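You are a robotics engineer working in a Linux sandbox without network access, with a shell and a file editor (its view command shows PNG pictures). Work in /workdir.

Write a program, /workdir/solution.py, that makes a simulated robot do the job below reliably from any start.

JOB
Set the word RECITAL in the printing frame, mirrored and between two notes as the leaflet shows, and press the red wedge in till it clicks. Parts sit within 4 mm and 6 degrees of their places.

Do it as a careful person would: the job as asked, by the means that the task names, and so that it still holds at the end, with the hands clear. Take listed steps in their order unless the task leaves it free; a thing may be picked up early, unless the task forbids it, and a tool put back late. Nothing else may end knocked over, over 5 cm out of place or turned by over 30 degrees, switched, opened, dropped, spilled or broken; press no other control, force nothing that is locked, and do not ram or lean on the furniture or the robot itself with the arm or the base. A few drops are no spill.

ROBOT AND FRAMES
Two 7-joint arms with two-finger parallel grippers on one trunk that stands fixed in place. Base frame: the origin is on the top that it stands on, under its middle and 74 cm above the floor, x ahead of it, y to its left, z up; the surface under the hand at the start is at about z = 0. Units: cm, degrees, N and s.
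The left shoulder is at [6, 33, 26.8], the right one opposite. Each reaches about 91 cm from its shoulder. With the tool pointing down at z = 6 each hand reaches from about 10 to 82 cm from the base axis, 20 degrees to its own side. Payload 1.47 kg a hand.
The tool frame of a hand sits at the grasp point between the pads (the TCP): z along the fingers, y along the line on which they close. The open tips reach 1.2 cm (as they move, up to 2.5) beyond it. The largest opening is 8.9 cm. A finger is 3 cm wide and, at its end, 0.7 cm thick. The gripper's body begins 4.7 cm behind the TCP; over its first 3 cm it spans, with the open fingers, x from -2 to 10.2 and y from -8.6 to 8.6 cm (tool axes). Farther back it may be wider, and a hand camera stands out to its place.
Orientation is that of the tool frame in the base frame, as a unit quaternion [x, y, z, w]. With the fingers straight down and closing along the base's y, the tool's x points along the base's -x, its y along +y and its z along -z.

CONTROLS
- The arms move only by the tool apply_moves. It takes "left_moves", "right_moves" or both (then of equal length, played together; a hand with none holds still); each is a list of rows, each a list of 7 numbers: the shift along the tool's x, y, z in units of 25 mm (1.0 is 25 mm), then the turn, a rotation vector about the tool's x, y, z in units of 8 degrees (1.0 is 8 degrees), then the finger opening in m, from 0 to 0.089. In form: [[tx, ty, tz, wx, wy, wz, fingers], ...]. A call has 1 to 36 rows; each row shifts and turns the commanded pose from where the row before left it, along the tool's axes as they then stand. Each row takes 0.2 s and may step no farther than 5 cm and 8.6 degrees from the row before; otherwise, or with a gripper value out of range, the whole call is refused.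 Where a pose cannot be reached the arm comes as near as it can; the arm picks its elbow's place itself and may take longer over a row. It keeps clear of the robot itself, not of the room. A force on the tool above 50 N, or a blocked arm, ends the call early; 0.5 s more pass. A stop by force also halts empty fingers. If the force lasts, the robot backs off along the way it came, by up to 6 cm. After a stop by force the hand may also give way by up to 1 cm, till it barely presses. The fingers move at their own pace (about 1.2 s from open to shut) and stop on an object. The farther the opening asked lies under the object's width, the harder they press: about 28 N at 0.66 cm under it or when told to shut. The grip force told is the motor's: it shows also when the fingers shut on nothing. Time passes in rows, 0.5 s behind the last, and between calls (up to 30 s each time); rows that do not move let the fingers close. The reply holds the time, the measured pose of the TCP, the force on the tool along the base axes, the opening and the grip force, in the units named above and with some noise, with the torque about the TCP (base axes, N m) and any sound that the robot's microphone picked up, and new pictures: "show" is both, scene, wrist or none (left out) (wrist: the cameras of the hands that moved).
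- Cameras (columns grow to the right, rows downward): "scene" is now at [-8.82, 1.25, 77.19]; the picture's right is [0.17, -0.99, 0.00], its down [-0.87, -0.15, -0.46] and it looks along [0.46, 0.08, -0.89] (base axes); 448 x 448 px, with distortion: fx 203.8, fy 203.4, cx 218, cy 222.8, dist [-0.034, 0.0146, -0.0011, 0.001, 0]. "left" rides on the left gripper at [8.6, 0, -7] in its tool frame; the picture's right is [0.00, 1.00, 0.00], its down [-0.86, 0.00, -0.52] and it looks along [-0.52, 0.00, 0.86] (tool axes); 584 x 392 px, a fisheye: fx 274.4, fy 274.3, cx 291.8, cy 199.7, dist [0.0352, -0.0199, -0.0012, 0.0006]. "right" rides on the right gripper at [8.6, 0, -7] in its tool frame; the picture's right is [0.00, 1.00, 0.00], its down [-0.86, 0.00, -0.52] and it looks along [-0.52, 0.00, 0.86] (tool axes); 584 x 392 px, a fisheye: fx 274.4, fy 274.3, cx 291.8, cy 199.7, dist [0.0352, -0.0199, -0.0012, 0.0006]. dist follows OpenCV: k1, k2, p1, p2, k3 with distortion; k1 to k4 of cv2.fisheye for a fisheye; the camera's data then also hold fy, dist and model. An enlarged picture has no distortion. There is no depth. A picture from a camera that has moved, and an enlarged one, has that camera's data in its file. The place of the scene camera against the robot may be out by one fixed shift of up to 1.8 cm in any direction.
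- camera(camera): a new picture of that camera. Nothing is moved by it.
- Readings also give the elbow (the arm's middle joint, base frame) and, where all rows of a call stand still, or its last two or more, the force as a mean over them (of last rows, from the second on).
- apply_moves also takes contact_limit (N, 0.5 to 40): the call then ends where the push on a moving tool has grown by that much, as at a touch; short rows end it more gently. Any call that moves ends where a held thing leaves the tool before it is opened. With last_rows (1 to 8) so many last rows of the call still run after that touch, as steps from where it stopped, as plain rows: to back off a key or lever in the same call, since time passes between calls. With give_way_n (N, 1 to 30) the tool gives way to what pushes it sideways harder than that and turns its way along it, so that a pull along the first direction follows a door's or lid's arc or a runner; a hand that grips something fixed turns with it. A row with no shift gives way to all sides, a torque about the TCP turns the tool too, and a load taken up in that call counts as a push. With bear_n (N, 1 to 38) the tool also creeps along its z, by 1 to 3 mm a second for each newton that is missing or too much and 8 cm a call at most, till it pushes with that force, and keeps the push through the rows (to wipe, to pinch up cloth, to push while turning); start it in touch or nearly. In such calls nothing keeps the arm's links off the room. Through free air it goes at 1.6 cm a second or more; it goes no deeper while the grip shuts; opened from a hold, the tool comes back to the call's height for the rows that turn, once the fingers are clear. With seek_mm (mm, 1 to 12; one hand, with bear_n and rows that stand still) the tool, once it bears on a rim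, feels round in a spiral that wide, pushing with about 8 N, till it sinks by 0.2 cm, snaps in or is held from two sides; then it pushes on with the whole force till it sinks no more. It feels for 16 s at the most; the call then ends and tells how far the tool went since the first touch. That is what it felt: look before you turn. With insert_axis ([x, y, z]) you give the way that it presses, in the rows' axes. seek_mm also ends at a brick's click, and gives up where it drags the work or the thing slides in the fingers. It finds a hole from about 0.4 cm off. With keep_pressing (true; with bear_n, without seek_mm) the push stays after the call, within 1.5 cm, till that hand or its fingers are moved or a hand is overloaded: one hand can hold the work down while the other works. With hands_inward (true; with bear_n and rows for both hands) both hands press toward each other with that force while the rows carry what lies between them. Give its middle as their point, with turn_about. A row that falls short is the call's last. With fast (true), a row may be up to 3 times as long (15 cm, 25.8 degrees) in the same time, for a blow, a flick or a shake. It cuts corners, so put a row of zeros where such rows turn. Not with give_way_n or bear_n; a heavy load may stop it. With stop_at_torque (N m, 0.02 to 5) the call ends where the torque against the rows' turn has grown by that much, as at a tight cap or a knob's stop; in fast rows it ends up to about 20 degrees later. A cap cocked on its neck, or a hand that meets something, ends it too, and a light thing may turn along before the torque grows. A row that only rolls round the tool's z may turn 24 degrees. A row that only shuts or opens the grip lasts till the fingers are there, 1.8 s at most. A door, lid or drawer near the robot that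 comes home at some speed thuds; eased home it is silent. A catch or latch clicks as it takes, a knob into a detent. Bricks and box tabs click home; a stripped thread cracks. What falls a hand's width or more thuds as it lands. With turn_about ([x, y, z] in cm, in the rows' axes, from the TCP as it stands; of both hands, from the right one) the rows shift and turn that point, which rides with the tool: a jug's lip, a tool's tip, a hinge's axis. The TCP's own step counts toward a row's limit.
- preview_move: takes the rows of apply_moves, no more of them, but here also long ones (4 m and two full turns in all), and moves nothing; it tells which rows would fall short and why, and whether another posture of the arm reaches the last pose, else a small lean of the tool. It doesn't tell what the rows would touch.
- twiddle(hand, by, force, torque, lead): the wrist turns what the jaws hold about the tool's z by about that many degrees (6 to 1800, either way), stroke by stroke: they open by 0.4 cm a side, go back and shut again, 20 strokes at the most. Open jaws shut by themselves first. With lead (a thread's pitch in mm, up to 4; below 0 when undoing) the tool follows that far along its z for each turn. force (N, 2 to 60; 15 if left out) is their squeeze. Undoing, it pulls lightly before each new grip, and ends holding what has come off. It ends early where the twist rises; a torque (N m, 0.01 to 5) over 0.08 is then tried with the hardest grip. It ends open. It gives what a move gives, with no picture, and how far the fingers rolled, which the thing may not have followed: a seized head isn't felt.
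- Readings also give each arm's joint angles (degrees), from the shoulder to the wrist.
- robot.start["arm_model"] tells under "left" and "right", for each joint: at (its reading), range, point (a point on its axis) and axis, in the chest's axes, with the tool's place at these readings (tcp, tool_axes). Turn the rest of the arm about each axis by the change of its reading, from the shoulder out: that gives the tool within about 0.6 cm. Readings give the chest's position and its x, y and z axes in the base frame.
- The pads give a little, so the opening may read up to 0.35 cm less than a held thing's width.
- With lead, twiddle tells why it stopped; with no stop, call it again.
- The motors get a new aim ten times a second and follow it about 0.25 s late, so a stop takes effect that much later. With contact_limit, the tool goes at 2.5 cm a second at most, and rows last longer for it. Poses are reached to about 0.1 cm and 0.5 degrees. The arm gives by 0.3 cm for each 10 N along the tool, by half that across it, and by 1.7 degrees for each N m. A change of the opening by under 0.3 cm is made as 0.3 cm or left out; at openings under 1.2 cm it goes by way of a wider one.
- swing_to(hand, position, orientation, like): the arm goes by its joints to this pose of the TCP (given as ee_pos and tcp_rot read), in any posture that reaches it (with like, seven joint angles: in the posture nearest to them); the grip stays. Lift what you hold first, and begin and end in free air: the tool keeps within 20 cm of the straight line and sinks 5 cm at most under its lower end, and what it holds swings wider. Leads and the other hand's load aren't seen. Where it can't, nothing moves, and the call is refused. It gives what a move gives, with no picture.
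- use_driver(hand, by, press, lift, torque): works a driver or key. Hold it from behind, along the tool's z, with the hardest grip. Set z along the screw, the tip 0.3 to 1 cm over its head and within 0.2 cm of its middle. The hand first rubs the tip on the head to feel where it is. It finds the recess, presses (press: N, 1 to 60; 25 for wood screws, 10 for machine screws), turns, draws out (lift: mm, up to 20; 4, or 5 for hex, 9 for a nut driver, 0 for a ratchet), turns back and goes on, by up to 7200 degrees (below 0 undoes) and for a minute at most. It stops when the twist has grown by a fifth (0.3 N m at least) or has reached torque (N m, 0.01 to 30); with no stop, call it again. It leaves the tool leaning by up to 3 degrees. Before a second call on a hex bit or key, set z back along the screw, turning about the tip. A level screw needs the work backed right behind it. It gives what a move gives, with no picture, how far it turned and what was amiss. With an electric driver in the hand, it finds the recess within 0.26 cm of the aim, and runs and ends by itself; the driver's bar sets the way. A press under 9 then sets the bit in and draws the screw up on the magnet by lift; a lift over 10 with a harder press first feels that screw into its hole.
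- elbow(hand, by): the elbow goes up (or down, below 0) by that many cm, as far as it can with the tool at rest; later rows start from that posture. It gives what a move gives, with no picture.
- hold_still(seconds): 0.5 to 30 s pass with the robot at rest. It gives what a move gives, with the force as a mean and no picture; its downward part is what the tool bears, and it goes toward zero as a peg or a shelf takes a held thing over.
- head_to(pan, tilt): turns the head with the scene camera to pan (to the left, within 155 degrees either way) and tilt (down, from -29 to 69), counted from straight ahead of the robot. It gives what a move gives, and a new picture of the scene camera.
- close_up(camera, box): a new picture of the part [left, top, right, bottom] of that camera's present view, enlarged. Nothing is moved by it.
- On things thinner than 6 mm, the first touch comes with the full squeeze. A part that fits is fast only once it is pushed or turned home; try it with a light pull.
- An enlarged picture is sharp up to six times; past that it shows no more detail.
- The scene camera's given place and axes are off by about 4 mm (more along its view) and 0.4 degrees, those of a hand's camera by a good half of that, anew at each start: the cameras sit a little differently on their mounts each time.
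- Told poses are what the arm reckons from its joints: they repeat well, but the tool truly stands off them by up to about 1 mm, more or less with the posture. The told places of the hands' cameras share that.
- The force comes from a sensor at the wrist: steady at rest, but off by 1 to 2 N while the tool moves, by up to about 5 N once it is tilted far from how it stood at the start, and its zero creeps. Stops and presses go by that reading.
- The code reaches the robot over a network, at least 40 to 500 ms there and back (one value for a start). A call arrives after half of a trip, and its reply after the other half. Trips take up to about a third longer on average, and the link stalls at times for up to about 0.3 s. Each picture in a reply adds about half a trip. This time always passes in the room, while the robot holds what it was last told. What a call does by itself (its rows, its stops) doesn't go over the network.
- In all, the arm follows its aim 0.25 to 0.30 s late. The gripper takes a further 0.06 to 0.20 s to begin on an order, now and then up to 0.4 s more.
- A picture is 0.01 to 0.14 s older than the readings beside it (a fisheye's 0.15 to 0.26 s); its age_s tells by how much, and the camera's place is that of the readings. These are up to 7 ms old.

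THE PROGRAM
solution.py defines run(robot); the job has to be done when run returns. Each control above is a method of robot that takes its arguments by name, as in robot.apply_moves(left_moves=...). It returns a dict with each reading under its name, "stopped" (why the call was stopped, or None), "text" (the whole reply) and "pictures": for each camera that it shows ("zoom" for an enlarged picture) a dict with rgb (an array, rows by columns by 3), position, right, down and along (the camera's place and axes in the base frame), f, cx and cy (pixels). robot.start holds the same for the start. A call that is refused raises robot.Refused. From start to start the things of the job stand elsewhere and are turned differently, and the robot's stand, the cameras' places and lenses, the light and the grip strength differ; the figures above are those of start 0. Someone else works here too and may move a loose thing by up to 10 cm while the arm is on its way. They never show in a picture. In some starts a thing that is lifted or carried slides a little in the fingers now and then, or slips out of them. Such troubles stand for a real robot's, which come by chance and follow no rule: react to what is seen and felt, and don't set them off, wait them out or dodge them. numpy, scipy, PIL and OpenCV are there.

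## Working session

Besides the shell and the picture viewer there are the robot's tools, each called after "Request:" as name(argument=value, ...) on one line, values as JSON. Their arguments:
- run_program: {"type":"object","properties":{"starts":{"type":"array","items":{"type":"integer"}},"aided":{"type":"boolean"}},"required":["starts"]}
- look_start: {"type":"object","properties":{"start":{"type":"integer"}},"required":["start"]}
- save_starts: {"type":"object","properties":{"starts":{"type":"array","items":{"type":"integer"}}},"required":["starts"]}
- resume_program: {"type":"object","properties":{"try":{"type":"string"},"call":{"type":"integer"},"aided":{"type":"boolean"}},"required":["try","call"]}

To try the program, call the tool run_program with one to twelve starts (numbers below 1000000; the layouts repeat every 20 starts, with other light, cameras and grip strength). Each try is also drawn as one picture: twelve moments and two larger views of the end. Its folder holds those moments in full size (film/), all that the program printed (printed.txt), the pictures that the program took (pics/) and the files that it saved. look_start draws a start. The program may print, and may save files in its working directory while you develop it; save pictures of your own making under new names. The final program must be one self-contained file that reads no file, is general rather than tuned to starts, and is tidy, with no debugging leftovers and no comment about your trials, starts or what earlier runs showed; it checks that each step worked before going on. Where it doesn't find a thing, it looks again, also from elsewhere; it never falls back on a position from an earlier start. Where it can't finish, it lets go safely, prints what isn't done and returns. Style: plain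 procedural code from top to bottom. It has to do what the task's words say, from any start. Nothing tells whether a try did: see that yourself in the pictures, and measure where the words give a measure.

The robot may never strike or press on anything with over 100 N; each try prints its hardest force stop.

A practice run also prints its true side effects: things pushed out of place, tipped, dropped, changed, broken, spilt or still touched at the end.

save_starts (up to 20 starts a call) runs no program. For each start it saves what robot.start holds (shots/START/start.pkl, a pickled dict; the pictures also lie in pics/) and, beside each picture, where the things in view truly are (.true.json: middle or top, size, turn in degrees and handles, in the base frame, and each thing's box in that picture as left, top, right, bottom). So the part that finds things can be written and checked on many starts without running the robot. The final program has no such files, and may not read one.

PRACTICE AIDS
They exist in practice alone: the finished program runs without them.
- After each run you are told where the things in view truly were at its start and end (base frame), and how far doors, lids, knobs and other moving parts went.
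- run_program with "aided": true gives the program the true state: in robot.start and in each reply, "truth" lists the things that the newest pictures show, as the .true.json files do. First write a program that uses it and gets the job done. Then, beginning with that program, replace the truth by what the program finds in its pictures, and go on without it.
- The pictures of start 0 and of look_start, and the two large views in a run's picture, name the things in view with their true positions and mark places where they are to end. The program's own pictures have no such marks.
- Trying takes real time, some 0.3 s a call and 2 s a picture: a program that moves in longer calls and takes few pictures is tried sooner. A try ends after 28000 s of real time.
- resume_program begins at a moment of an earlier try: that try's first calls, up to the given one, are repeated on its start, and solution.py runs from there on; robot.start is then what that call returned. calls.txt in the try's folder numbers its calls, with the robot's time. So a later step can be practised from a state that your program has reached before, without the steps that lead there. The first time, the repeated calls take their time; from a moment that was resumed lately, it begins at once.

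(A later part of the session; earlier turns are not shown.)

View /workdir/v/a.png

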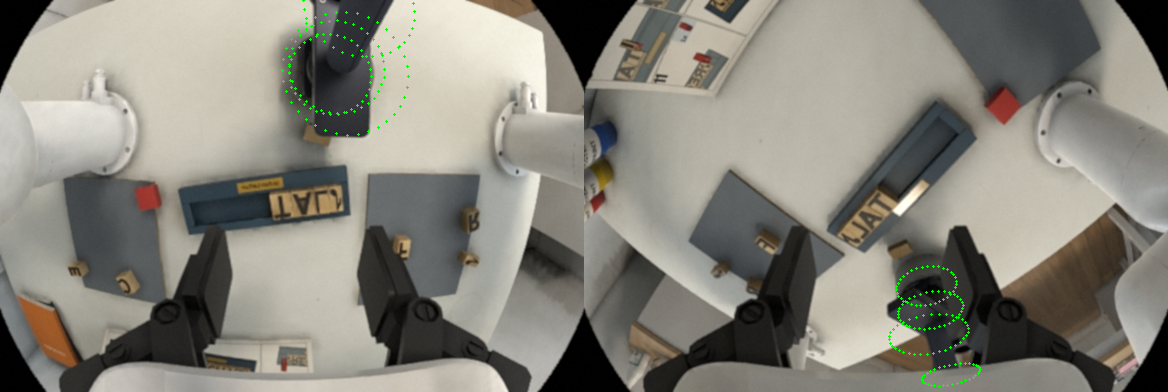

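```bash
cd /workdir; cat dev/build.sh; wc -l dev/p*.py; cat dev/p1_base.py dev/p2_arm.py
```

```text
#!/bin/bash
# build.sh | build.sh dev | build.sh dev RUN N
cd /workdir
cat dev/p[0-9]_*.py > solution.py
if [ "$1" = dev ]; then
cat dev/hook.py >> solution.py
if [ -n "$2" ]; then
python3 - $2 $3 "${4:-*}" >> solution.py <<'P'
import sys,glob,pickle,base64
d=glob.glob('/workdir/runs/%03d_start%s'%(int(sys.argv[1]),sys.argv[3]))[0]
e=[e for e in pickle.load(open(d+'/log.pkl','rb')) if e['n']==int(sys.argv[2])][0]
print('import base64 as _b64')
print('def get_ready():')
print('    vars(W).update(_pickle.loads(_b64.b64decode(%r)))'%base64.b64encode(e['state']).decode())
print('    _N[0] = %d'%(e['n']-1))
print('    return True')
P
fi
fi
python3 -c "import ast;ast.parse(open('solution.py').read())" && wc -l solution.py
  194 dev/p1_base.py
  184 dev/p2_arm.py
  278 dev/p3_fit.py
  104 dev/p4_move.py
  310 dev/p5_see.py
  200 dev/p6_plan.py
  341 dev/p7_job.py
 1611 total
"""Sets RECITAL in the printing frame, mirrored and between two notes, and presses the wedge home.

Lengths are in cm, angles in degrees. A pose is a pair (place, rotation matrix) in the base frame.
"""
import itertools
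import re
from types import SimpleNamespace

import cv2
import numpy as np
from scipy.linalg import block_diag
from scipy.optimize import least_squares
from scipy.spatial.distance import cdist
from scipy.spatial.transform import Rotation

# ---------------------------------------------------------------- the parts

# The leaflet's steps. They fill the slot from left to right, with the frame's label in front.
STEPS = ['note', 'L', 'A', 'T', 'I', 'C', 'E', 'R', 'note', 'wedge']

# A part's axes are those of the frame when it is set: x to the right, y to the back, z up.
WIDTH = {'note': 1.7, 'L': 2.0, 'A': 2.8, 'T': 2.6, 'I': 1.2, 'C': 2.3, 'E': 2.2, 'R': 2.4, 'F': 1.8}
SIZE = {kind: np.array([width, 3.4, 2.0]) for kind, width in WIDTH.items()}
SIZE['wedge'] = np.array([1.6, 3.2, 3.4])
RELIEF = 0.3

# Outlines of the raised faces as x, y pairs in tenths of a millimetre; a second outline is a hole.
GLYPHS = {
    'note': [[-19, 145, -19, 132, -63, 56, -65, -7, -51, -7, -44, 42, -19, 72, -17, -100, -8, -122, 4, -135,
              22, -145, 46, -142, 59, -129, 65, -112, 63, -92, 56, -74, 42, -57, 24, -47, 1, -46, 1, 145]],
    'L': [[81, 145, 42, 145, 42, -99, -81, -99, -81, -145, 81, -145]],
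    'A': [[-33, 145, -118, -145, -61, -145, -44, -87, 44, -87, 61, -145, 118, -145, 33, 145],
          [0, 64, 32, -43, -32, -43]],
    'T': [[-110, 145, -110, 98, -28, 98, -28, -145, 28, -145, 28, 98, 110, 98, 110, 145]],
    'I': [[-25, 145, -25, -145, 25, -145, 25, 145]],
    'C': [[-35, 145, -71, 127, -94, 99, -60, 71, -42, 90, -14, 100, 11, 91, 33, 60, 46, 0, 33, -60, 11, -91,
           -14, -100, -42, -90, -60, -71, -94, -99, -71, -127, -35, -145, 8, -145, 43, -125, 74, -84, 88, -45,
           94, 0, 88, 45, 74, 84, 43, 125, 8, 145]],
    'E': [[-88, 145, -88, 100, 44, 100, 44, 27, -56, 27, -56, -19, 44, -19, 44, -100, -88, -100, -88, -145,
           88, -145, 88, 145]],
    'R': [[-43, 137, -75, 113, -94, 76, -97, 48, -88, 19, -75, -1, -44, -26, -102, -145, -46, -145, 12, -33,
           50, -33, 50, -145, 101, -145, 101, 145, -8, 145],
          [-38, 82, -12, 98, 49, 99, 49, 15, -1, 14, -28, 22, -43, 38, -47, 60]],
    'F': [[-72, 145, -72, 100, 36, 100, 36, 27, -46, 27, -46, -19, 36, -19, 36, -145, 72, -145, 72, 145]],
    'wedge': [],
}

FRAME_HALF = np.array([11.55, 3.43])
FRAME_TOP = 1.6
SLOT_HALF = np.array([10.35, 1.73])
SLOT_Y = 0.5
SLOT_FLOOR = 0.73
ROW_TOP = SLOT_FLOOR + 2.0 + RELIEF
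LABEL_Y = -2.4
LABEL_HALF = np.array([3.05, 0.7])
BOARD_HALF = np.array([11.0, 9.5])
BOARD_TOP = 0.6
LEAFLET_HALF_WIDTH = 21.0
LEAFLET_FOOT = -9.9
LEAFLET_LEAN = np.radians(30)
LEAFLET_HEIGHT = 26.5

UP = np.array([0.0, 0.0, 1.0])
SIDE = {'left': 1, 'right': -1}

W = SimpleNamespace()  # what is known about the robot and the table


class Trouble(Exception):
    """A step did not work and has to be tried anew."""


class Failure(Exception):
    """The job cannot be finished."""


# ---------------------------------------------------------------- geometry

def turn(axis, degrees):
    """Rotation matrices about a coordinate axis."""
    angle = np.radians(np.asarray(degrees, float))
    i, j = (axis + 1) % 3, (axis + 2) % 3
    R = np.zeros(angle.shape + (3, 3))
    R[..., axis, axis] = 1
    R[..., i, i] = R[..., j, j] = np.cos(angle)
    R[..., j, i] = np.sin(angle)
    R[..., i, j] = -np.sin(angle)
    return R


def spin(vector):
    """The rotation matrix of a rotation vector in radians."""
    return cv2.Rodrigues(np.asarray(vector, float))[0]


def turn_between(R0, R1):
    """The rotation vector in degrees that leads from R0 to R1, in the axes of R0."""
    return np.degrees(Rotation.from_matrix(R0.T @ R1).as_rotvec())


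def norm(vectors):
    return np.linalg.norm(vectors, axis=-1)


def unit(vector):
    return vector / norm(vector)


def wrap(degrees):
    return (degrees + 180) % 360 - 180


def heading_of(vector):
    return np.degrees(np.arctan2(vector[1], vector[0]))


def lattice(*axes):
    """All combinations of the given coordinates, one to a row."""
    return np.stack(np.meshgrid(*axes, indexing='ij'), -1).reshape(-1, len(axes)).astype(float)


def corners(half):
    return lattice(*[(-1, 1)] * len(half)) * half


def down(heading, tilt=0.0):
    """The tool pointing down with its camera toward heading; tilt raises the camera's side."""
    return turn(2, heading) @ turn(0, 180) @ turn(1, tilt)


def body_points(kind):
    """The corners of a part's body. The wedge gets thinner toward its foot."""
    x, y, z = SIZE[kind] / 2
    rings = [(x, z), (x, 0.6 - z), (x - 0.3, -z)] if kind == 'wedge' else [(x, z), (x, -z)]
    return np.vstack([lattice((-half, half), (-y, y), [height]) for half, height in rings])


BODY = {kind: body_points(kind) for kind in SIZE}
ROUNDED = {kind: np.vstack([points - 0.025 * np.sign(points) * (1 - keep) for keep in np.eye(3)])
           for kind, points in BODY.items()}
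FACE = {kind: [np.column_stack([np.reshape(line, (-1, 2)) / 100, np.full(len(line) // 2, SIZE[kind][2] / 2 + RELIEF)])
               for line in lines] for kind, lines in GLYPHS.items()}
OUTLINE = {kind: np.vstack([BODY[kind]] + FACE[kind]) for kind in SIZE}

# The six ways in which a part can rest, and how many quarter turns each is from upright.
RESTS = [np.eye(3), turn(1, 90), turn(1, -90), turn(0, 90), turn(0, -90), turn(1, 180)]
TURNS_NEEDED = [0, 1, 1, 1, 1, 2]


def make_part(kind, place, R):
    return SimpleNamespace(kind=kind, place=np.array(place, float), R=R, sure=False, lead=0.0, in_row=False)


def forget(part):
    W.loose = [other for other in W.loose if other is not part]


def lowest(kind, R):
    """How far the part reaches below its middle."""
    return -(OUTLINE[kind] @ R[2]).min()


def rest_of(R):
    """Which of RESTS is nearest to the orientation R."""
    return int(np.argmax([R[2] @ rest[2] for rest in RESTS]))


def lean_of(R):
    return np.degrees(np.arccos(min(1.0, R[2] @ RESTS[rest_of(R)][2])))


def levelled(R):
    """R with its lean taken out."""
    rest = RESTS[rest_of(R)]
    flat = R @ rest.T
    return turn(2, np.degrees(np.arctan2(flat[1, 0] - flat[0, 1], flat[0, 0] + flat[1, 1]))) @ rest


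def to_world(thing, points):
    return thing.place + np.asarray(points, float) @ thing.R.T


def to_local(thing, points):
    return (points - thing.place) @ thing.R


def flat_thing(x, y, heading):
    return SimpleNamespace(place=np.array([x, y, 0.0]), R=turn(2, heading))


def outside_by(thing, half, points):
    """How far points lie outside a rectangle on the table; below 0 inside."""
    return (abs(to_local(thing, points)[..., :2]) - half).max(-1)


# ---------------------------------------------------------------- the arms and the room around them

# The joints' ranges as far as they are used: the elbow stays up and the wrist is never flipped over.
JOINT_LOW = np.array([-140, -90, -110, -3, -120, 12, -175])
JOINT_HIGH = np.array([140, 118, 110, 181, 120, 178, 175])
UPPER_ARM = np.array([5.25, 0, 29.3])
FOREARM = np.array([-7.75, 0, 34.25])
WRIST_TO_TCP = np.array([-7.6, 0, 24.7])
SHOULDER = {hand: np.array([6, 33 * side, 26.8]) for hand, side in SIDE.items()}
JOINT_SIGNS = {hand: np.array([-side, 1, -side, 1, -side, 1, -side]) for hand, side in SIDE.items()}
PARKED = np.array([0, -35, 0, 110, 0, 100, 0.0])
PAD_HALF_WIDTH = 1.5
CRUISE = 4.6  # the hand and what it holds stay above this height on their way
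ROOM_BEHIND, ROOM_LEFT, ROOM_RIGHT = 28, 68, 62  # free of furniture: behind the robot, and beside the work's middle

# Balls (x, y, z, radius) that fill the hand, in its own axes, and the robot's post and arm columns.
HAND_BALLS = np.array([[0, 0, 3, 3], [0, 2.8, -1, 2], [0, -2.8, -1, 2], [0, 5.2, -5, 2.3], [0, -5.2, -5, 2.3],
                       [0, 2, -7.5, 3.3], [0, -2, -7.5, 3.3], [-4, 0, -10, 2.3], [9.2, 0, -8.5, 2.8],
                       [5.5, 0, -11, 2.3], [0, 0, -13.5, 5], [0, 0, -19, 5], [0, 0, -25, 5.5]])
TRUNK_BALLS = np.array([[0, 0, 3, 5], [0, 0, 8, 5], [1.5, 0, 13, 5.5]]
                       + [[-2 - 0.11 * rise, 0, 12 + rise, 4] for rise in range(6, 66, 6)]
                       + [[6, y, z, 5.6] for y in (33, -33) for z in (1, 5, 9, 13, 17, 21)])


def forward(hand, joints):
    """The tool's pose for joint angles (or rows of them), and the centres of the balls that fill the arm."""
    q = np.moveaxis(joints * JOINT_SIGNS[hand], -1, 0)
    upper = turn(2, q[0]) @ turn(1, q[1]) @ turn(2, q[2])
    fore = upper @ turn(1, q[3])
    last = fore @ turn(2, q[4]) @ turn(1, q[5])
    elbow = SHOULDER[hand] + upper @ UPPER_ARM
    wrist = elbow + fore @ FOREARM
    place, R = wrist + last @ WRIST_TO_TCP, last @ turn(2, q[6] + 180)
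    balls = ([SHOULDER[hand] + turn(2, q[0]) @ [0, -4 * SIDE[hand], 0]]
             + [SHOULDER[hand] + share * (elbow - SHOULDER[hand]) for share in (0, 0.33, 0.67, 1)]
             + [elbow + share * (wrist - elbow) for share in (0.25, 0.5, 0.75, 1)]
             + [place + R @ ball[:3] for ball in HAND_BALLS])
    return place, R, np.stack(balls, -2)


RADII = np.concatenate([[6, 6, 6, 6, 7, 5.5, 5.5, 5, 5.5], HAND_BALLS[:, 3]])
FIRST_HAND_BALL = 9


def inverse(hand, place, R):
    """Joint angles that give a pose of the tool, for all angles of the last joint."""
    q7 = np.arange(-168, 169, 3.0)
    last = R @ turn(2, 180 - q7)
    reach = place - last @ WRIST_TO_TCP - SHOULDER[hand]
    upper, fore = norm(UPPER_ARM), norm(FOREARM)
    in_last = np.einsum('nij,ni->nj', last, reach)
    with np.errstate(invalid='ignore'):
        q4 = np.degrees(np.arccos((norm(reach) ** 2 - upper ** 2 - fore ** 2) / (2 * upper * fore))
                        + np.arctan2(UPPER_ARM[0], UPPER_ARM[2]) - np.arctan2(FOREARM[0], FOREARM[2]))
        in_fore = turn(1, -q4) @ UPPER_ARM + FOREARM
        swing = np.arccos(in_fore[:, 2] / np.hypot(in_last[:, 0], in_last[:, 2]))
    found = []
    for sign in (1, -1):
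        q6 = np.degrees(sign * swing - np.arctan2(in_last[:, 0], in_last[:, 2]))
        between = np.einsum('nij,nj->ni', turn(1, q6), in_last)
        q5 = np.degrees(np.arctan2(0, in_fore[:, 0]) - np.arctan2(between[:, 1], between[:, 0]))
        M = last @ turn(1, -q6) @ turn(2, -q5) @ turn(1, -q4)
        for s in (1, -1):
            first = np.degrees([np.arctan2(s * M[:, 1, 2], s * M[:, 0, 2]), s * np.arccos(np.clip(M[:, 2, 2], -1, 1)),
                                np.arctan2(s * M[:, 2, 1], -s * M[:, 2, 0])])
            found.append(np.column_stack([*first, q4, wrap(q5), wrap(q6), q7]))
    joints = np.vstack(found) * JOINT_SIGNS[hand]
    return joints[((joints > JOINT_LOW + 5) & (joints < JOINT_HIGH - 5)).all(1)]


def leaflet_gap(points):
    """How far points are from the leaflet, which leans back on a stand."""
    u, v, z = np.moveaxis(to_local(W.leaflet, points), -1, 0)
    from_face = (LEAFLET_FOOT - v) * np.cos(LEAFLET_LEAN) + z * np.sin(LEAFLET_LEAN)
    return np.maximum.reduce([abs(u) - LEAFLET_HALF_WIDTH, from_face, z - LEAFLET_HEIGHT])


def clearance(hand, joints, at_work=False):
    """For rows of joint angles: the least gap to the robot, the furniture and the things. The other arm is parked.

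    The room of a hand that is at work on the table is left to table_gap.
    """
    balls = forward(hand, joints)[2]
    other = 'left' if hand == 'right' else 'right'
    fixed = np.vstack([TRUNK_BALLS, np.column_stack([forward(other, PARKED)[2], RADII + 2])])
    gaps = (cdist(balls[:, 4:].reshape(-1, 3), fixed[:, :3]) - fixed[:, 3]).min(1).reshape(len(balls), -1) - RADII[4:]
    own = norm(balls[:, FIRST_HAND_BALL:, None] - balls[:, None, :5]) - RADII[FIRST_HAND_BALL:, None] - RADII[:5]
    x, y, z = np.moveaxis(balls, -1, 0)
    room = np.minimum.reduce([x + ROOM_BEHIND, W.middle + ROOM_LEFT - y, y - W.middle + ROOM_RIGHT])
    if W.leaflet:
        behind = np.maximum(W.leaflet.place[0] - x, z - 19)
        room = np.minimum.reduce([room, leaflet_gap(balls) - 0.3, behind])
    if at_work:
        room[:, FIRST_HAND_BALL:-3] = np.inf
    else:
        room[:, 4:] = np.minimum(room[:, 4:], z[:, 4:] - (CRUISE if W.leaflet else LEAFLET_HEIGHT + 3))
    return np.minimum.reduce([gaps.min(1), own.min((1, 2)), (room - RADII).min(1)])


def strain(joints):
    """How awkward postures are."""
    off_easy = (joints - [0, 0, 0, 125, 0, 70, 0]) / [90, 80, 50, 90, 100, 90, 250]
    near_limit = np.maximum(0, 1 - np.minimum(joints - JOINT_LOW, JOINT_HIGH - joints) / 20)
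    return (off_easy ** 2).sum(-1) + 2 * (near_limit ** 2).sum(-1)


def postures(hand, place, R, at_work=False):
    """The usable joint angles for a pose, and what each costs."""
    joints = inverse(hand, place, R)
    for refused_hand, refused in W.refused:
        joints = joints[(abs(joints - refused).max(1) > 12) | (refused_hand != hand)]
    if not len(joints):
        return joints, np.zeros(0)
    gaps = clearance(hand, joints, at_work)
    return joints[gaps > 0], (strain(joints) + np.maximum(0, 2 - gaps))[gaps > 0]


def find_route(hand, start, goal, roundabout):
    """Postures through which the arm gets from start to goal in straight joint moves, or None."""
    leeway = min(0, clearance(hand, np.array([start, goal])).min()) - 0.1

    def is_clear(route):
        return all(clearance(hand, np.linspace(a, b, int(abs(b - a).max() / 3) + 2)).min() > leeway
                   for a, b in zip([start] + route, route))

    def length(route):
        return norm(np.diff([start] + route, axis=0) * [1, 1, 1, 1, 0.5, 0.5, 0.2]).sum()

    lift = np.array([0, -1.0, 0, -0.5, 0, 0.5, 0])
    routes = [[goal]] + [[(start + goal) / 2 + by * lift, goal] for by in (5, 12, 24)]
    routes += [[start + by * lift, goal + by * lift, goal] for by in (5, 12, 24)] + [[PARKED, goal]]
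    chance = np.random.default_rng(len(W.refused))
    for spread in (0, 10, 20, 35, 50, 60)[2 * roundabout:]:
        if spread:
            routes = []
        for _ in range(12 * spread):
            vias = start + (goal - start) * chance.uniform([[0], [0.6]], [[0.4], [1]]) + chance.normal(0, spread, (2, 7))
            routes.append([*vias, goal])
        routes = [[np.clip(via, JOINT_LOW + 8, JOINT_HIGH - 8) for via in route[:-1]] + [goal] for route in routes]
        for route in sorted(routes, key=length):
            if clearance(hand, np.array(route)).min() > leeway and is_clear(route):
                return route
    return None


def fingertip(opening):
    """How far the fingertips reach beyond the TCP."""
    return np.sqrt(5.5 ** 2 - (opening / 2 - 0.9) ** 2) - 2.98


def hand_points(opening):
    """Points on the parts of the hand that come near the table, in the tool's axes."""
    across = np.linspace(-PAD_HALF_WIDTH, PAD_HALF_WIDTH, 9)
    finger = np.vstack([lattice(across, opening / 2 + np.array(ys), fingertip(opening) - np.array(zs))
                        for ys, zs in (([0, 0.35, 0.7], [0, 0.4, 0.8]), ([0, 0.65, 1.3], [1.2, 2, 3]), ([1.8], [4, 5]))])
    half = np.vstack([finger, lattice([-1.5, 0, 1.5], [5.5, 6.4, 7.3], [-4.5, -6]),
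                      lattice([-2.2, 2.2], range(6), [-4.5]), lattice([-3, 3], range(6), [-7, -9, -11]),
                      lattice([-4.5, 4.5], range(6), [-13, -15, -17]), lattice([-5.7], range(3), [-8, -9.3, -10.6, -11.8]),
                      lattice([7, 8.5, 10], [0, 1.2, 2.4], [-6.4]), lattice([11.2], [0, 1.2, 2.4], [-7.5, -8.5, -10])])
    return np.vstack([half, half * [1, -1, 1]])


def box_gap(thing, middle, half, points):
    """How far points are from a box that is given in a thing's axes."""
    beyond = abs(to_local(thing, points) - middle) - half
    return norm(np.maximum(beyond, 0)) + np.minimum(beyond.max(-1), 0)


def table_gap(points, apart_from=None):
    """How far points are from the table and all that lies on it."""
    gaps = [points[:, 2], leaflet_gap(points) - 0.7]
    gaps += [box_gap(board, 0, [*BOARD_HALF, BOARD_TOP], points) for board in W.boards]
    in_slot = box_gap(W.frame, [0, SLOT_Y, SLOT_FLOOR + 5], [*SLOT_HALF, 5], points)
    gaps.append(np.maximum(box_gap(W.frame, 0, [*FRAME_HALF, FRAME_TOP], points), -in_slot))
    for part in known_parts():
        if part is not apart_from:
            doubt = 0 if part.in_row else 0.25
            gaps.append(box_gap(part, RELIEF / 2 * UP, (SIZE[part.kind] + RELIEF * UP) / 2, points) - doubt)
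    return np.min(gaps, axis=0)


def known_parts():
    return W.loose + W.row
```

```bash
cd /workdir; cat dev/p3_fit.py dev/p4_move.py
```

```text
# ---------------------------------------------------------------- pictures

def project(picture, points):
    """The pixels at which points show."""
    v = (points - picture.place) @ picture.axes.T
    if picture.fisheye is None:
        return v[..., :2] / np.maximum(v[..., 2:], 1e-3) * picture.f + picture.centre
    radius = np.hypot(v[..., :1], v[..., 1:2]) + 1e-9
    angle = np.minimum(np.arctan2(radius, v[..., 2:]), 1.5)
    bent = angle * np.polyval([*picture.fisheye[::-1], 1], angle ** 2)
    return v[..., :2] / radius * bent * picture.f + picture.centre


def sample(picture, layer, points, outside=0.0):
    """The values of one of a picture's layers at a 2-d array of points."""
    pixels = np.clip(project(picture, points), -1e4, 1e4).astype(np.float32)
    return cv2.remap(layer, pixels, None, cv2.INTER_LINEAR, borderValue=outside)


def in_picture(picture, points, border=2):
    pixels = project(picture, points)
    return ((pixels > border) & (pixels < np.array(picture.rgb.shape[1::-1]) - 1 - border)).all(-1)


def white_balance(rgb):
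    """Gains that make the table grey."""
    pixels = rgb.reshape(-1, 3).astype(np.float32)
    light = pixels.mean(1)
    pale = (np.ptp(pixels, axis=1) < 0.25 * light) & (light > np.median(light)) & (pixels.max(1) < 250)
    colour = np.median(pixels[pale], axis=0) if pale.sum() > 500 else np.ones(3, np.float32)
    return colour.mean() / colour


def add_layers(picture, gains):
    """Tells for each pixel, from 0 to 1, how much it looks like wood or the wedge; and how light and unlike blue."""
    r, g, b = cv2.split(cv2.GaussianBlur((picture.rgb * gains).astype(np.float32), (0, 0), 0.7))
    brightness = np.minimum(r + b + 0.6 * cv2.GaussianBlur(r + b, (0, 0), 3) + 12, 420)
    redness = np.minimum(r - 2 * g + b, 2 * (r - b))
    edge = np.maximum(0.07 * brightness, 0.5 * cv2.dilate(redness, np.ones((5, 5))))
    picture.red = np.clip(1.5 * redness / edge - 1, 0, 1)
    picture.wood = np.clip(((r - b) / brightness - 0.055) / 0.055, 0, 1) * np.clip((g - b) / (abs(r - b) + 4) * 10 - 1.4, 0, 1)
    picture.light = r
    picture.unblue = 2.5 * r - 1.5 * b


# ---------------------------------------------------------------- fitting a part's model to a picture

def window(picture, place, scale, width):
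    """A small pinhole view from the picture's camera, centred on place, with scale pixels to the cm."""
    along = unit(place - picture.place)
    right = unit(np.cross(picture.axes[1], along))
    size = 2 * int(scale * width / 2)
    view = SimpleNamespace(place=picture.place, axes=np.array([right, np.cross(along, right), along]), fisheye=None,
                           f=scale * norm(place - picture.place), centre=(size - 1) / 2, size=size, scale=scale)
    steps = (np.arange(size) - view.centre) / scale
    view.points = place + steps[None, :, None] * view.axes[0] + steps[:, None, None] * view.axes[1]
    return view


def paint(canvas, view, kind, place, R, body=255, face=0):
    """Draws a part: its body and the flanks of its glyph in one shade, the glyph's face in another."""
    def pixels(points):
        return np.rint(project(view, place + points @ R.T) * 16).astype(np.int32)

    hull = cv2.convexHull(pixels(ROUNDED[kind]))
    tops = [pixels(line) for line in FACE[kind]]
    for line, top in zip(FACE[kind], tops):
        foot = pixels(line - RELIEF * UP)
        for flank in np.stack([top, np.roll(top, 1, 0), np.roll(foot, 1, 0), foot], 1):
            cv2.fillConvexPoly(canvas, flank, body, shift=4)
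    cv2.fillConvexPoly(canvas, hull, body, shift=4)
    if tops and (view.place - place) @ R[:, 2] > SIZE[kind][2] / 2 + RELIEF:
        cv2.fillPoly(canvas, tops, face, shift=4)
    return canvas


def paint_hull(canvas, view, points, shade):
    points = points[(points - view.place) @ view.axes[2] > 3]
    if len(points) > 2:
        cv2.fillConvexPoly(canvas, cv2.convexHull(np.rint(project(view, points)).astype(np.int32)), shade)


def paint_label(canvas, view, shade):
    label = np.column_stack([corners(LABEL_HALF) + [0, LABEL_Y], np.full(4, FRAME_TOP)])
    paint_hull(canvas, view, to_world(W.frame, label), shade)


def paint_near_walls(canvas, view):
    """Marks those of the frame's walls that stand between the camera and the slot."""
    eye = to_local(W.frame, view.place)
    for axis, sign in ((0, 1), (0, -1), (1, 1), (1, -1)):
        inner = sign * SLOT_HALF[axis] + SLOT_Y * axis
        if sign * (eye[axis] - inner) > 0:
            spans = [np.linspace(-half, half, 9) for half in FRAME_HALF]
            spans[axis] = (inner, sign * FRAME_HALF[axis])
            paint_hull(canvas, view, to_world(W.frame, lattice(*spans, (0, FRAME_TOP))), 1)


def blank(view):
    return np.zeros((view.size, view.size), np.uint8)


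def soften(image, sigma):
    """Halves an image and blurs it by sigma pixels of the half."""
    half = cv2.resize(image, None, fx=0.5, fy=0.5, interpolation=cv2.INTER_AREA).astype(np.float32)
    return cv2.GaussianBlur(half, (0, 0), sigma)


def evidence(picture, place, red, others, scale, width=7.2):
    """A window with the colour seen in it, the other parts behind place, and which pixels count."""
    view = window(picture, place, scale, width)
    view.seen = sample(picture, picture.red if red else picture.wood, view.points)
    view.behind = blank(view)
    covered = blank(view)
    paint_label(view.behind, view, 255 * (not red))
    for other in sorted(others, key=lambda part: -norm(part.place - view.place)):
        offset = other.place - place
        if norm(view.axes[:2] @ offset) > width:
            continue
        if offset[2] > -1.5 and offset[:2] @ (view.place - place - offset / 2)[:2] > 0:
            paint(covered, view, other.kind, other.place, other.R, 1, 1)
        else:
            paint(view.behind, view, other.kind, other.place, other.R, 255 * ((other.kind == 'wedge') == red))
    if place[2] < 3 and over_slot(place):
        paint_near_walls(covered, view)
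    view.counts = (in_picture(picture, view.points) & (covered == 0)).astype(np.float32)
    return view


def refine(view, part, sigma, rounds, shifts=None, turns=None, height_weight=0.0, anchor=None):
    """Shifts and turns a part, along and about the given axes or all, until its drawing matches the view.

    Where the view leaves it open, the part keeps its height, or stays near the pose of an anchor.
    Its error is then the area left unmatched, and its misfit the share of that on and around itself.
    """
    blur = sigma * view.scale / 2
    seen = soften(view.seen, blur)
    weight = soften(view.counts, blur) * 2 / view.scale
    height = part.place[2] - lowest(part.kind, part.R)
    if shifts is None:
        shifts = view.axes * [[1], [1], [0.5 * norm(part.place - view.place)]]
    steps = 0.65 * sigma * block_diag(shifts, view.axes if turns is None else turns)

    def moved(pose, change):
        return pose[0] + change[:3], spin(change[3:]) @ pose[1]

    def residual(pose):
        drawn = soften(paint(view.behind.copy(), view, part.kind, *pose), blur) / 255
        pulls = [height_weight * (pose[0][2] - lowest(part.kind, pose[1]) - height)]
        if anchor:
            pulls = np.append(0.4 * (pose[0] - anchor.place), 0.8 * (pose[1] - anchor.R))
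        return np.append((drawn - seen) * weight, pulls)

    pose = part.place, part.R
    now = residual(pose)
    for _ in range(rounds):
        slopes = np.array([residual(moved(pose, step)) - residual(moved(pose, -step)) for step in steps]) / 2
        normal = slopes @ slopes.T
        change = -np.linalg.solve(normal + (2e-4 * np.trace(normal) + 1e-9) * np.eye(len(steps)), slopes @ now)
        trials = [moved(pose, np.clip(change * gain, -5, 5) @ steps) for gain in (0.5, 1.0, 2.0)]
        results = [residual(trial) for trial in trials]
        best = int(np.argmin([result @ result for result in results]))
        gained = now @ now - results[best] @ results[best]
        if gained > 0:
            pose, now = trials[best], results[best]
        if gained < 0.004 * (now @ now):
            break
    fitted = make_part(part.kind, *pose)
    fitted.error = now @ now
    shape = paint(blank(view), view, part.kind, *pose, 255, 255)
    near = soften(shape, 0.05 * view.scale) > 10
    fitted.misfit = (now[:near.size][near.ravel()] ** 2).sum() / max((shape > 0).sum() / view.scale ** 2, 0.1)
    if not shape.any() or view.counts[shape > 0].mean() < 0.4:
        fitted.misfit = 1.0
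    return fitted


def first_guesses(picture, place, red, others):
    """Tries every kind of part, resting every way, around place; gives the likeliest."""
    view = evidence(picture, place, red, others, 16, 9.0)
    seen = soften(view.seen * view.counts * (view.behind == 0), 0.7)
    small = window(picture, place, 16, 5.5)
    level = ROW_TOP if place[2] > ROW_TOP + 0.5 else np.minimum(levels_near(place), FRAME_TOP).mean()
    guesses = []
    for kind in ['wedge'] if red else WIDTH:
        for rest in RESTS:
            scores = []
            for R in turn(2, np.arange(0, 360, 15)) @ rest:
                drawn = soften(paint(blank(small), small, kind, place, R), 0.7) / 255
                match = cv2.matchTemplate(seen, drawn, cv2.TM_CCORR)
                _, peak, _, at = cv2.minMaxLoc(match)
                scores.append((2 * peak - (drawn ** 2).sum(), R, (np.array(at) - (len(match) - 1) / 2) / 8))
            for i, (score, R, shift) in enumerate(scores):
                if score >= max(scores[i - 1][0], scores[(i + 1) % len(scores)][0]):
                    ray = place + shift @ view.axes[:2] - view.place
                    height = lowest(kind, R) + level
                    guesses.append((score, make_part(kind, view.place + ray * (height - view.place[2]) / ray[2], R)))
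    return [part for _, part in sorted(guesses, key=lambda guess: -guess[0])[:12]]


def same_pose(a, b, degrees):
    """Whether two orientations of a part agree. The I and the wedge look the same when turned round."""
    halves = (0, 180) if a.kind in ('I', 'wedge') else (0,)
    return a.kind == b.kind and min(norm(turn_between(a.R @ turn(2, half), b.R)) for half in halves) < degrees


def over_slot(points):
    return (abs(to_local(W.frame, points)[..., :2] - [0, SLOT_Y]) < SLOT_HALF).all(-1)


def ground(points):
    """The heights of the table, a board, the frame or the row at points."""
    heights = np.zeros(len(points))
    for board in W.boards:
        heights[outside_by(board, BOARD_HALF, points) < 0] = BOARD_TOP
    heights[outside_by(W.frame, FRAME_HALF, points) < 0] = FRAME_TOP
    heights[over_slot(points)] = SLOT_FLOOR
    for part in W.row:
        heights[outside_by(part, SIZE[part.kind][:2] / 2, points) < 0] = ROW_TOP
    return heights


def levels_near(place):
    return np.unique(ground(place + lattice((-2, 0, 2), (-2, 0, 2), [0])))


def lowered(part, R, level, eye):
    """A part slid along the line of sight until it rests, with the orientation R, on a level."""
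    ray = part.place - eye
    return make_part(part.kind, eye + ray * (level + lowest(part.kind, R) - eye[2]) / ray[2], R)


def is_borne(part, level):
    """Whether a part can lie flat on a level: that is under its middle, and nothing higher is under its body."""
    under_middle = ground(part.place + lattice((-0.7, 0, 0.7), (-0.7, 0, 0.7), [0]))
    return level in under_middle and ground(to_world(part, 0.55 * BODY[part.kind])).max() <= level


def settle(view, part):
    """The part lying flat, unless it matches the view clearly better when it leans."""
    levels = levels_near(part.place)
    flats = [refine(view, lowered(part, levelled(part.R), level, view.place), 0.05, 5, np.eye(3)[:2], [UP])
             for level in levels]
    for flat, level in zip(flats, levels):
        flat.error += 0.2 * (not is_borne(flat, level))
    part.error += 0.3 if len(levels) == 1 or lean_of(part.R) < 6 else 0.04
    foot = part.place[2] - lowest(part.kind, part.R)
    level = min(levels, key=lambda z: abs(z - foot))
    if foot < level + 0.35:
        part.place = lowered(part, part.R, level, view.place).place
    return min(flats + [part], key=lambda fitted: fitted.error)


def recognise(picture, place, red, before=None):
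    """The part that shows near place, or None. What was seen there before counts where the picture leaves doubt."""
    others = [part for part in known_parts() if part.in_row or norm(part.place - place) > 2]
    guesses = first_guesses(picture, place, red, others)
    coarse = evidence(picture, guesses[0].place, red, others, 24)
    guesses = [refine(coarse, part, 0.13, 7, height_weight=0.5) for part in guesses]
    best = min(guesses, key=lambda part: part.error)
    twins = turn(0, [0, 90, 180, 270]) if red else turn(2, [0, 180] if rest_of(best.R) == 0 else [0])
    guesses += [refine(coarse, make_part(kind, best.place, best.R @ twin), 0.13, 5, height_weight=0.5)
                for kind in (['wedge'] if red else WIDTH) for twin in twins]
    guesses.sort(key=lambda part: part.error)
    if before:
        guesses.insert(1, refine(coarse, before, 0.13, 7, height_weight=0.5))
    distinct = [part for i, part in enumerate(guesses) if not any(same_pose(part, g, 25) for g in guesses[:i])]
    fine = evidence(picture, guesses[0].place, red, others, 64, 6.4)
    weight = (norm(place - picture.place) / 50) ** 2
    finalists = [settle(fine, refine(fine, part, 0.05, 8, height_weight=weight)) for part in distinct[:5]]
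    for part in finalists:
        if before and same_pose(part, before, 20) and norm(part.place - before.place) < 1.2:
            part.error -= min(before.lead, 0.3) / 2
    best = min(finalists, key=lambda part: part.error)
    best.lead = min([part.error for part in finalists if not same_pose(part, best, 25)], default=9.0) - best.error
    best.sure = best.misfit < 0.03 and best.lead > (0.1 if red else 0.2)
    return best if best.misfit < 0.06 else None

# ---------------------------------------------------------------- moving

def do(control, **arguments):
    """Calls one of the robot's controls, keeps its readings and listens for a click."""
    reply = getattr(W.robot, control)(**arguments)
    W.now.update(reply)
    W.clicked = W.clicked or bool(re.search('heard:.*(click|snap)', reply['text']))
    return reply


def tool(hand):
    return np.array(W.now[hand + '_ee_pos'], float), Rotation.from_quat(W.now[hand + '_tcp_rot']).as_matrix()


def joints_of(hand):
    return np.array(W.now[hand + '_joint angles'], float)


def rows_to(hand, place, R, step):
    """Rows that lead the tool straight to a pose, in steps of at most step."""
    start, R0 = tool(hand)
    rotation = turn_between(R0, R)
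    count = int(max(norm(place - start) / step, norm(rotation) / 5)) + 1
    shifts = [(place - start) @ R0 @ spin(np.radians(rotation) * i / count) for i in range(count)]
    return [np.r_[shift / count / 2.5, rotation / count / 8, W.opening[hand] / 100].tolist() for shift in shifts]


def glide(hand, place, R, step=1.5, **options):
    """Moves the tool straight to a pose; tells whether it got there."""
    rows = rows_to(hand, place, R, step)
    for first in range(0, len(rows), 36):
        if do('apply_moves', **{hand + '_moves': rows[first:first + 36]}, **options)['stopped']:
            return False
    return norm(tool(hand)[0] - place) < 0.3


def check_reach(hand, place, R):
    """Makes sure that the arm can glide from its present posture to a pose."""
    preview = do('preview_move', **{hand + '_moves': rows_to(hand, place, R, 1.5)})
    if 'every row is in reach' not in preview['text']:
        W.refused.append((hand, joints_of(hand)))
        raise Trouble('the arm does not get there from this posture')


def set_fingers(hand, opening):
    if abs(opening - W.opening[hand]) > 0.05:
        W.opening[hand] = opening
        do('apply_moves', **{hand + '_moves': [[0, 0, 0, 0, 0, 0, float(opening) / 100]]})


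def rise(hand, height):
    """Takes the tool straight up, if it is below a height."""
    place, R = tool(hand)
    if place[2] < height - 0.5:
        glide(hand, np.array([*place[:2], height]), R)


def follow(hand, route):
    """Swings the arm through postures, in short stretches; tells whether the robot accepted them all."""
    for via in route:
        start = joints_of(hand)
        count = int((abs(via - start) / [50, 50, 50, 50, 60, 60, 150]).max()) + 1
        for joints in np.linspace(start, via, count + 1)[1:]:
            place, R, _ = forward(hand, joints)
            try:
                reply = do('swing_to', hand=hand, position=place.tolist(), like=joints.tolist(),
                           orientation=Rotation.from_matrix(R).as_quat().tolist())
            except W.robot.Refused:
                W.refused.append((hand, joints))
                return False
            if reply['stopped']:
                raise Trouble('the arm was stopped on its way: ' + reply['stopped'])
    return True


def travel(hand, goal):
    """Takes an arm to a posture, after parking the other one."""
    if W.working not in (None, hand):
        park(W.working)
    W.working = hand
    for attempt in range(3):
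        if abs(goal - joints_of(hand)).max() < 1:
            return
        route = find_route(hand, joints_of(hand), goal, attempt > 0)
        if route and follow(hand, route):
            do('hold_still', seconds=0.5)
            return
    W.refused.append((hand, goal))
    raise Trouble('the arm found no way')


def park(hand):
    travel(hand, PARKED)
    W.working = None


def cheapest_posture(hand, place, R):
    """The cost and the joint angles of the best posture for a pose, or None."""
    joints, costs = postures(hand, place, R)
    if not len(joints):
        return None
    costs = costs + norm(joints - joints_of(hand)) / 200
    return costs.min(), joints[costs.argmin()]
```

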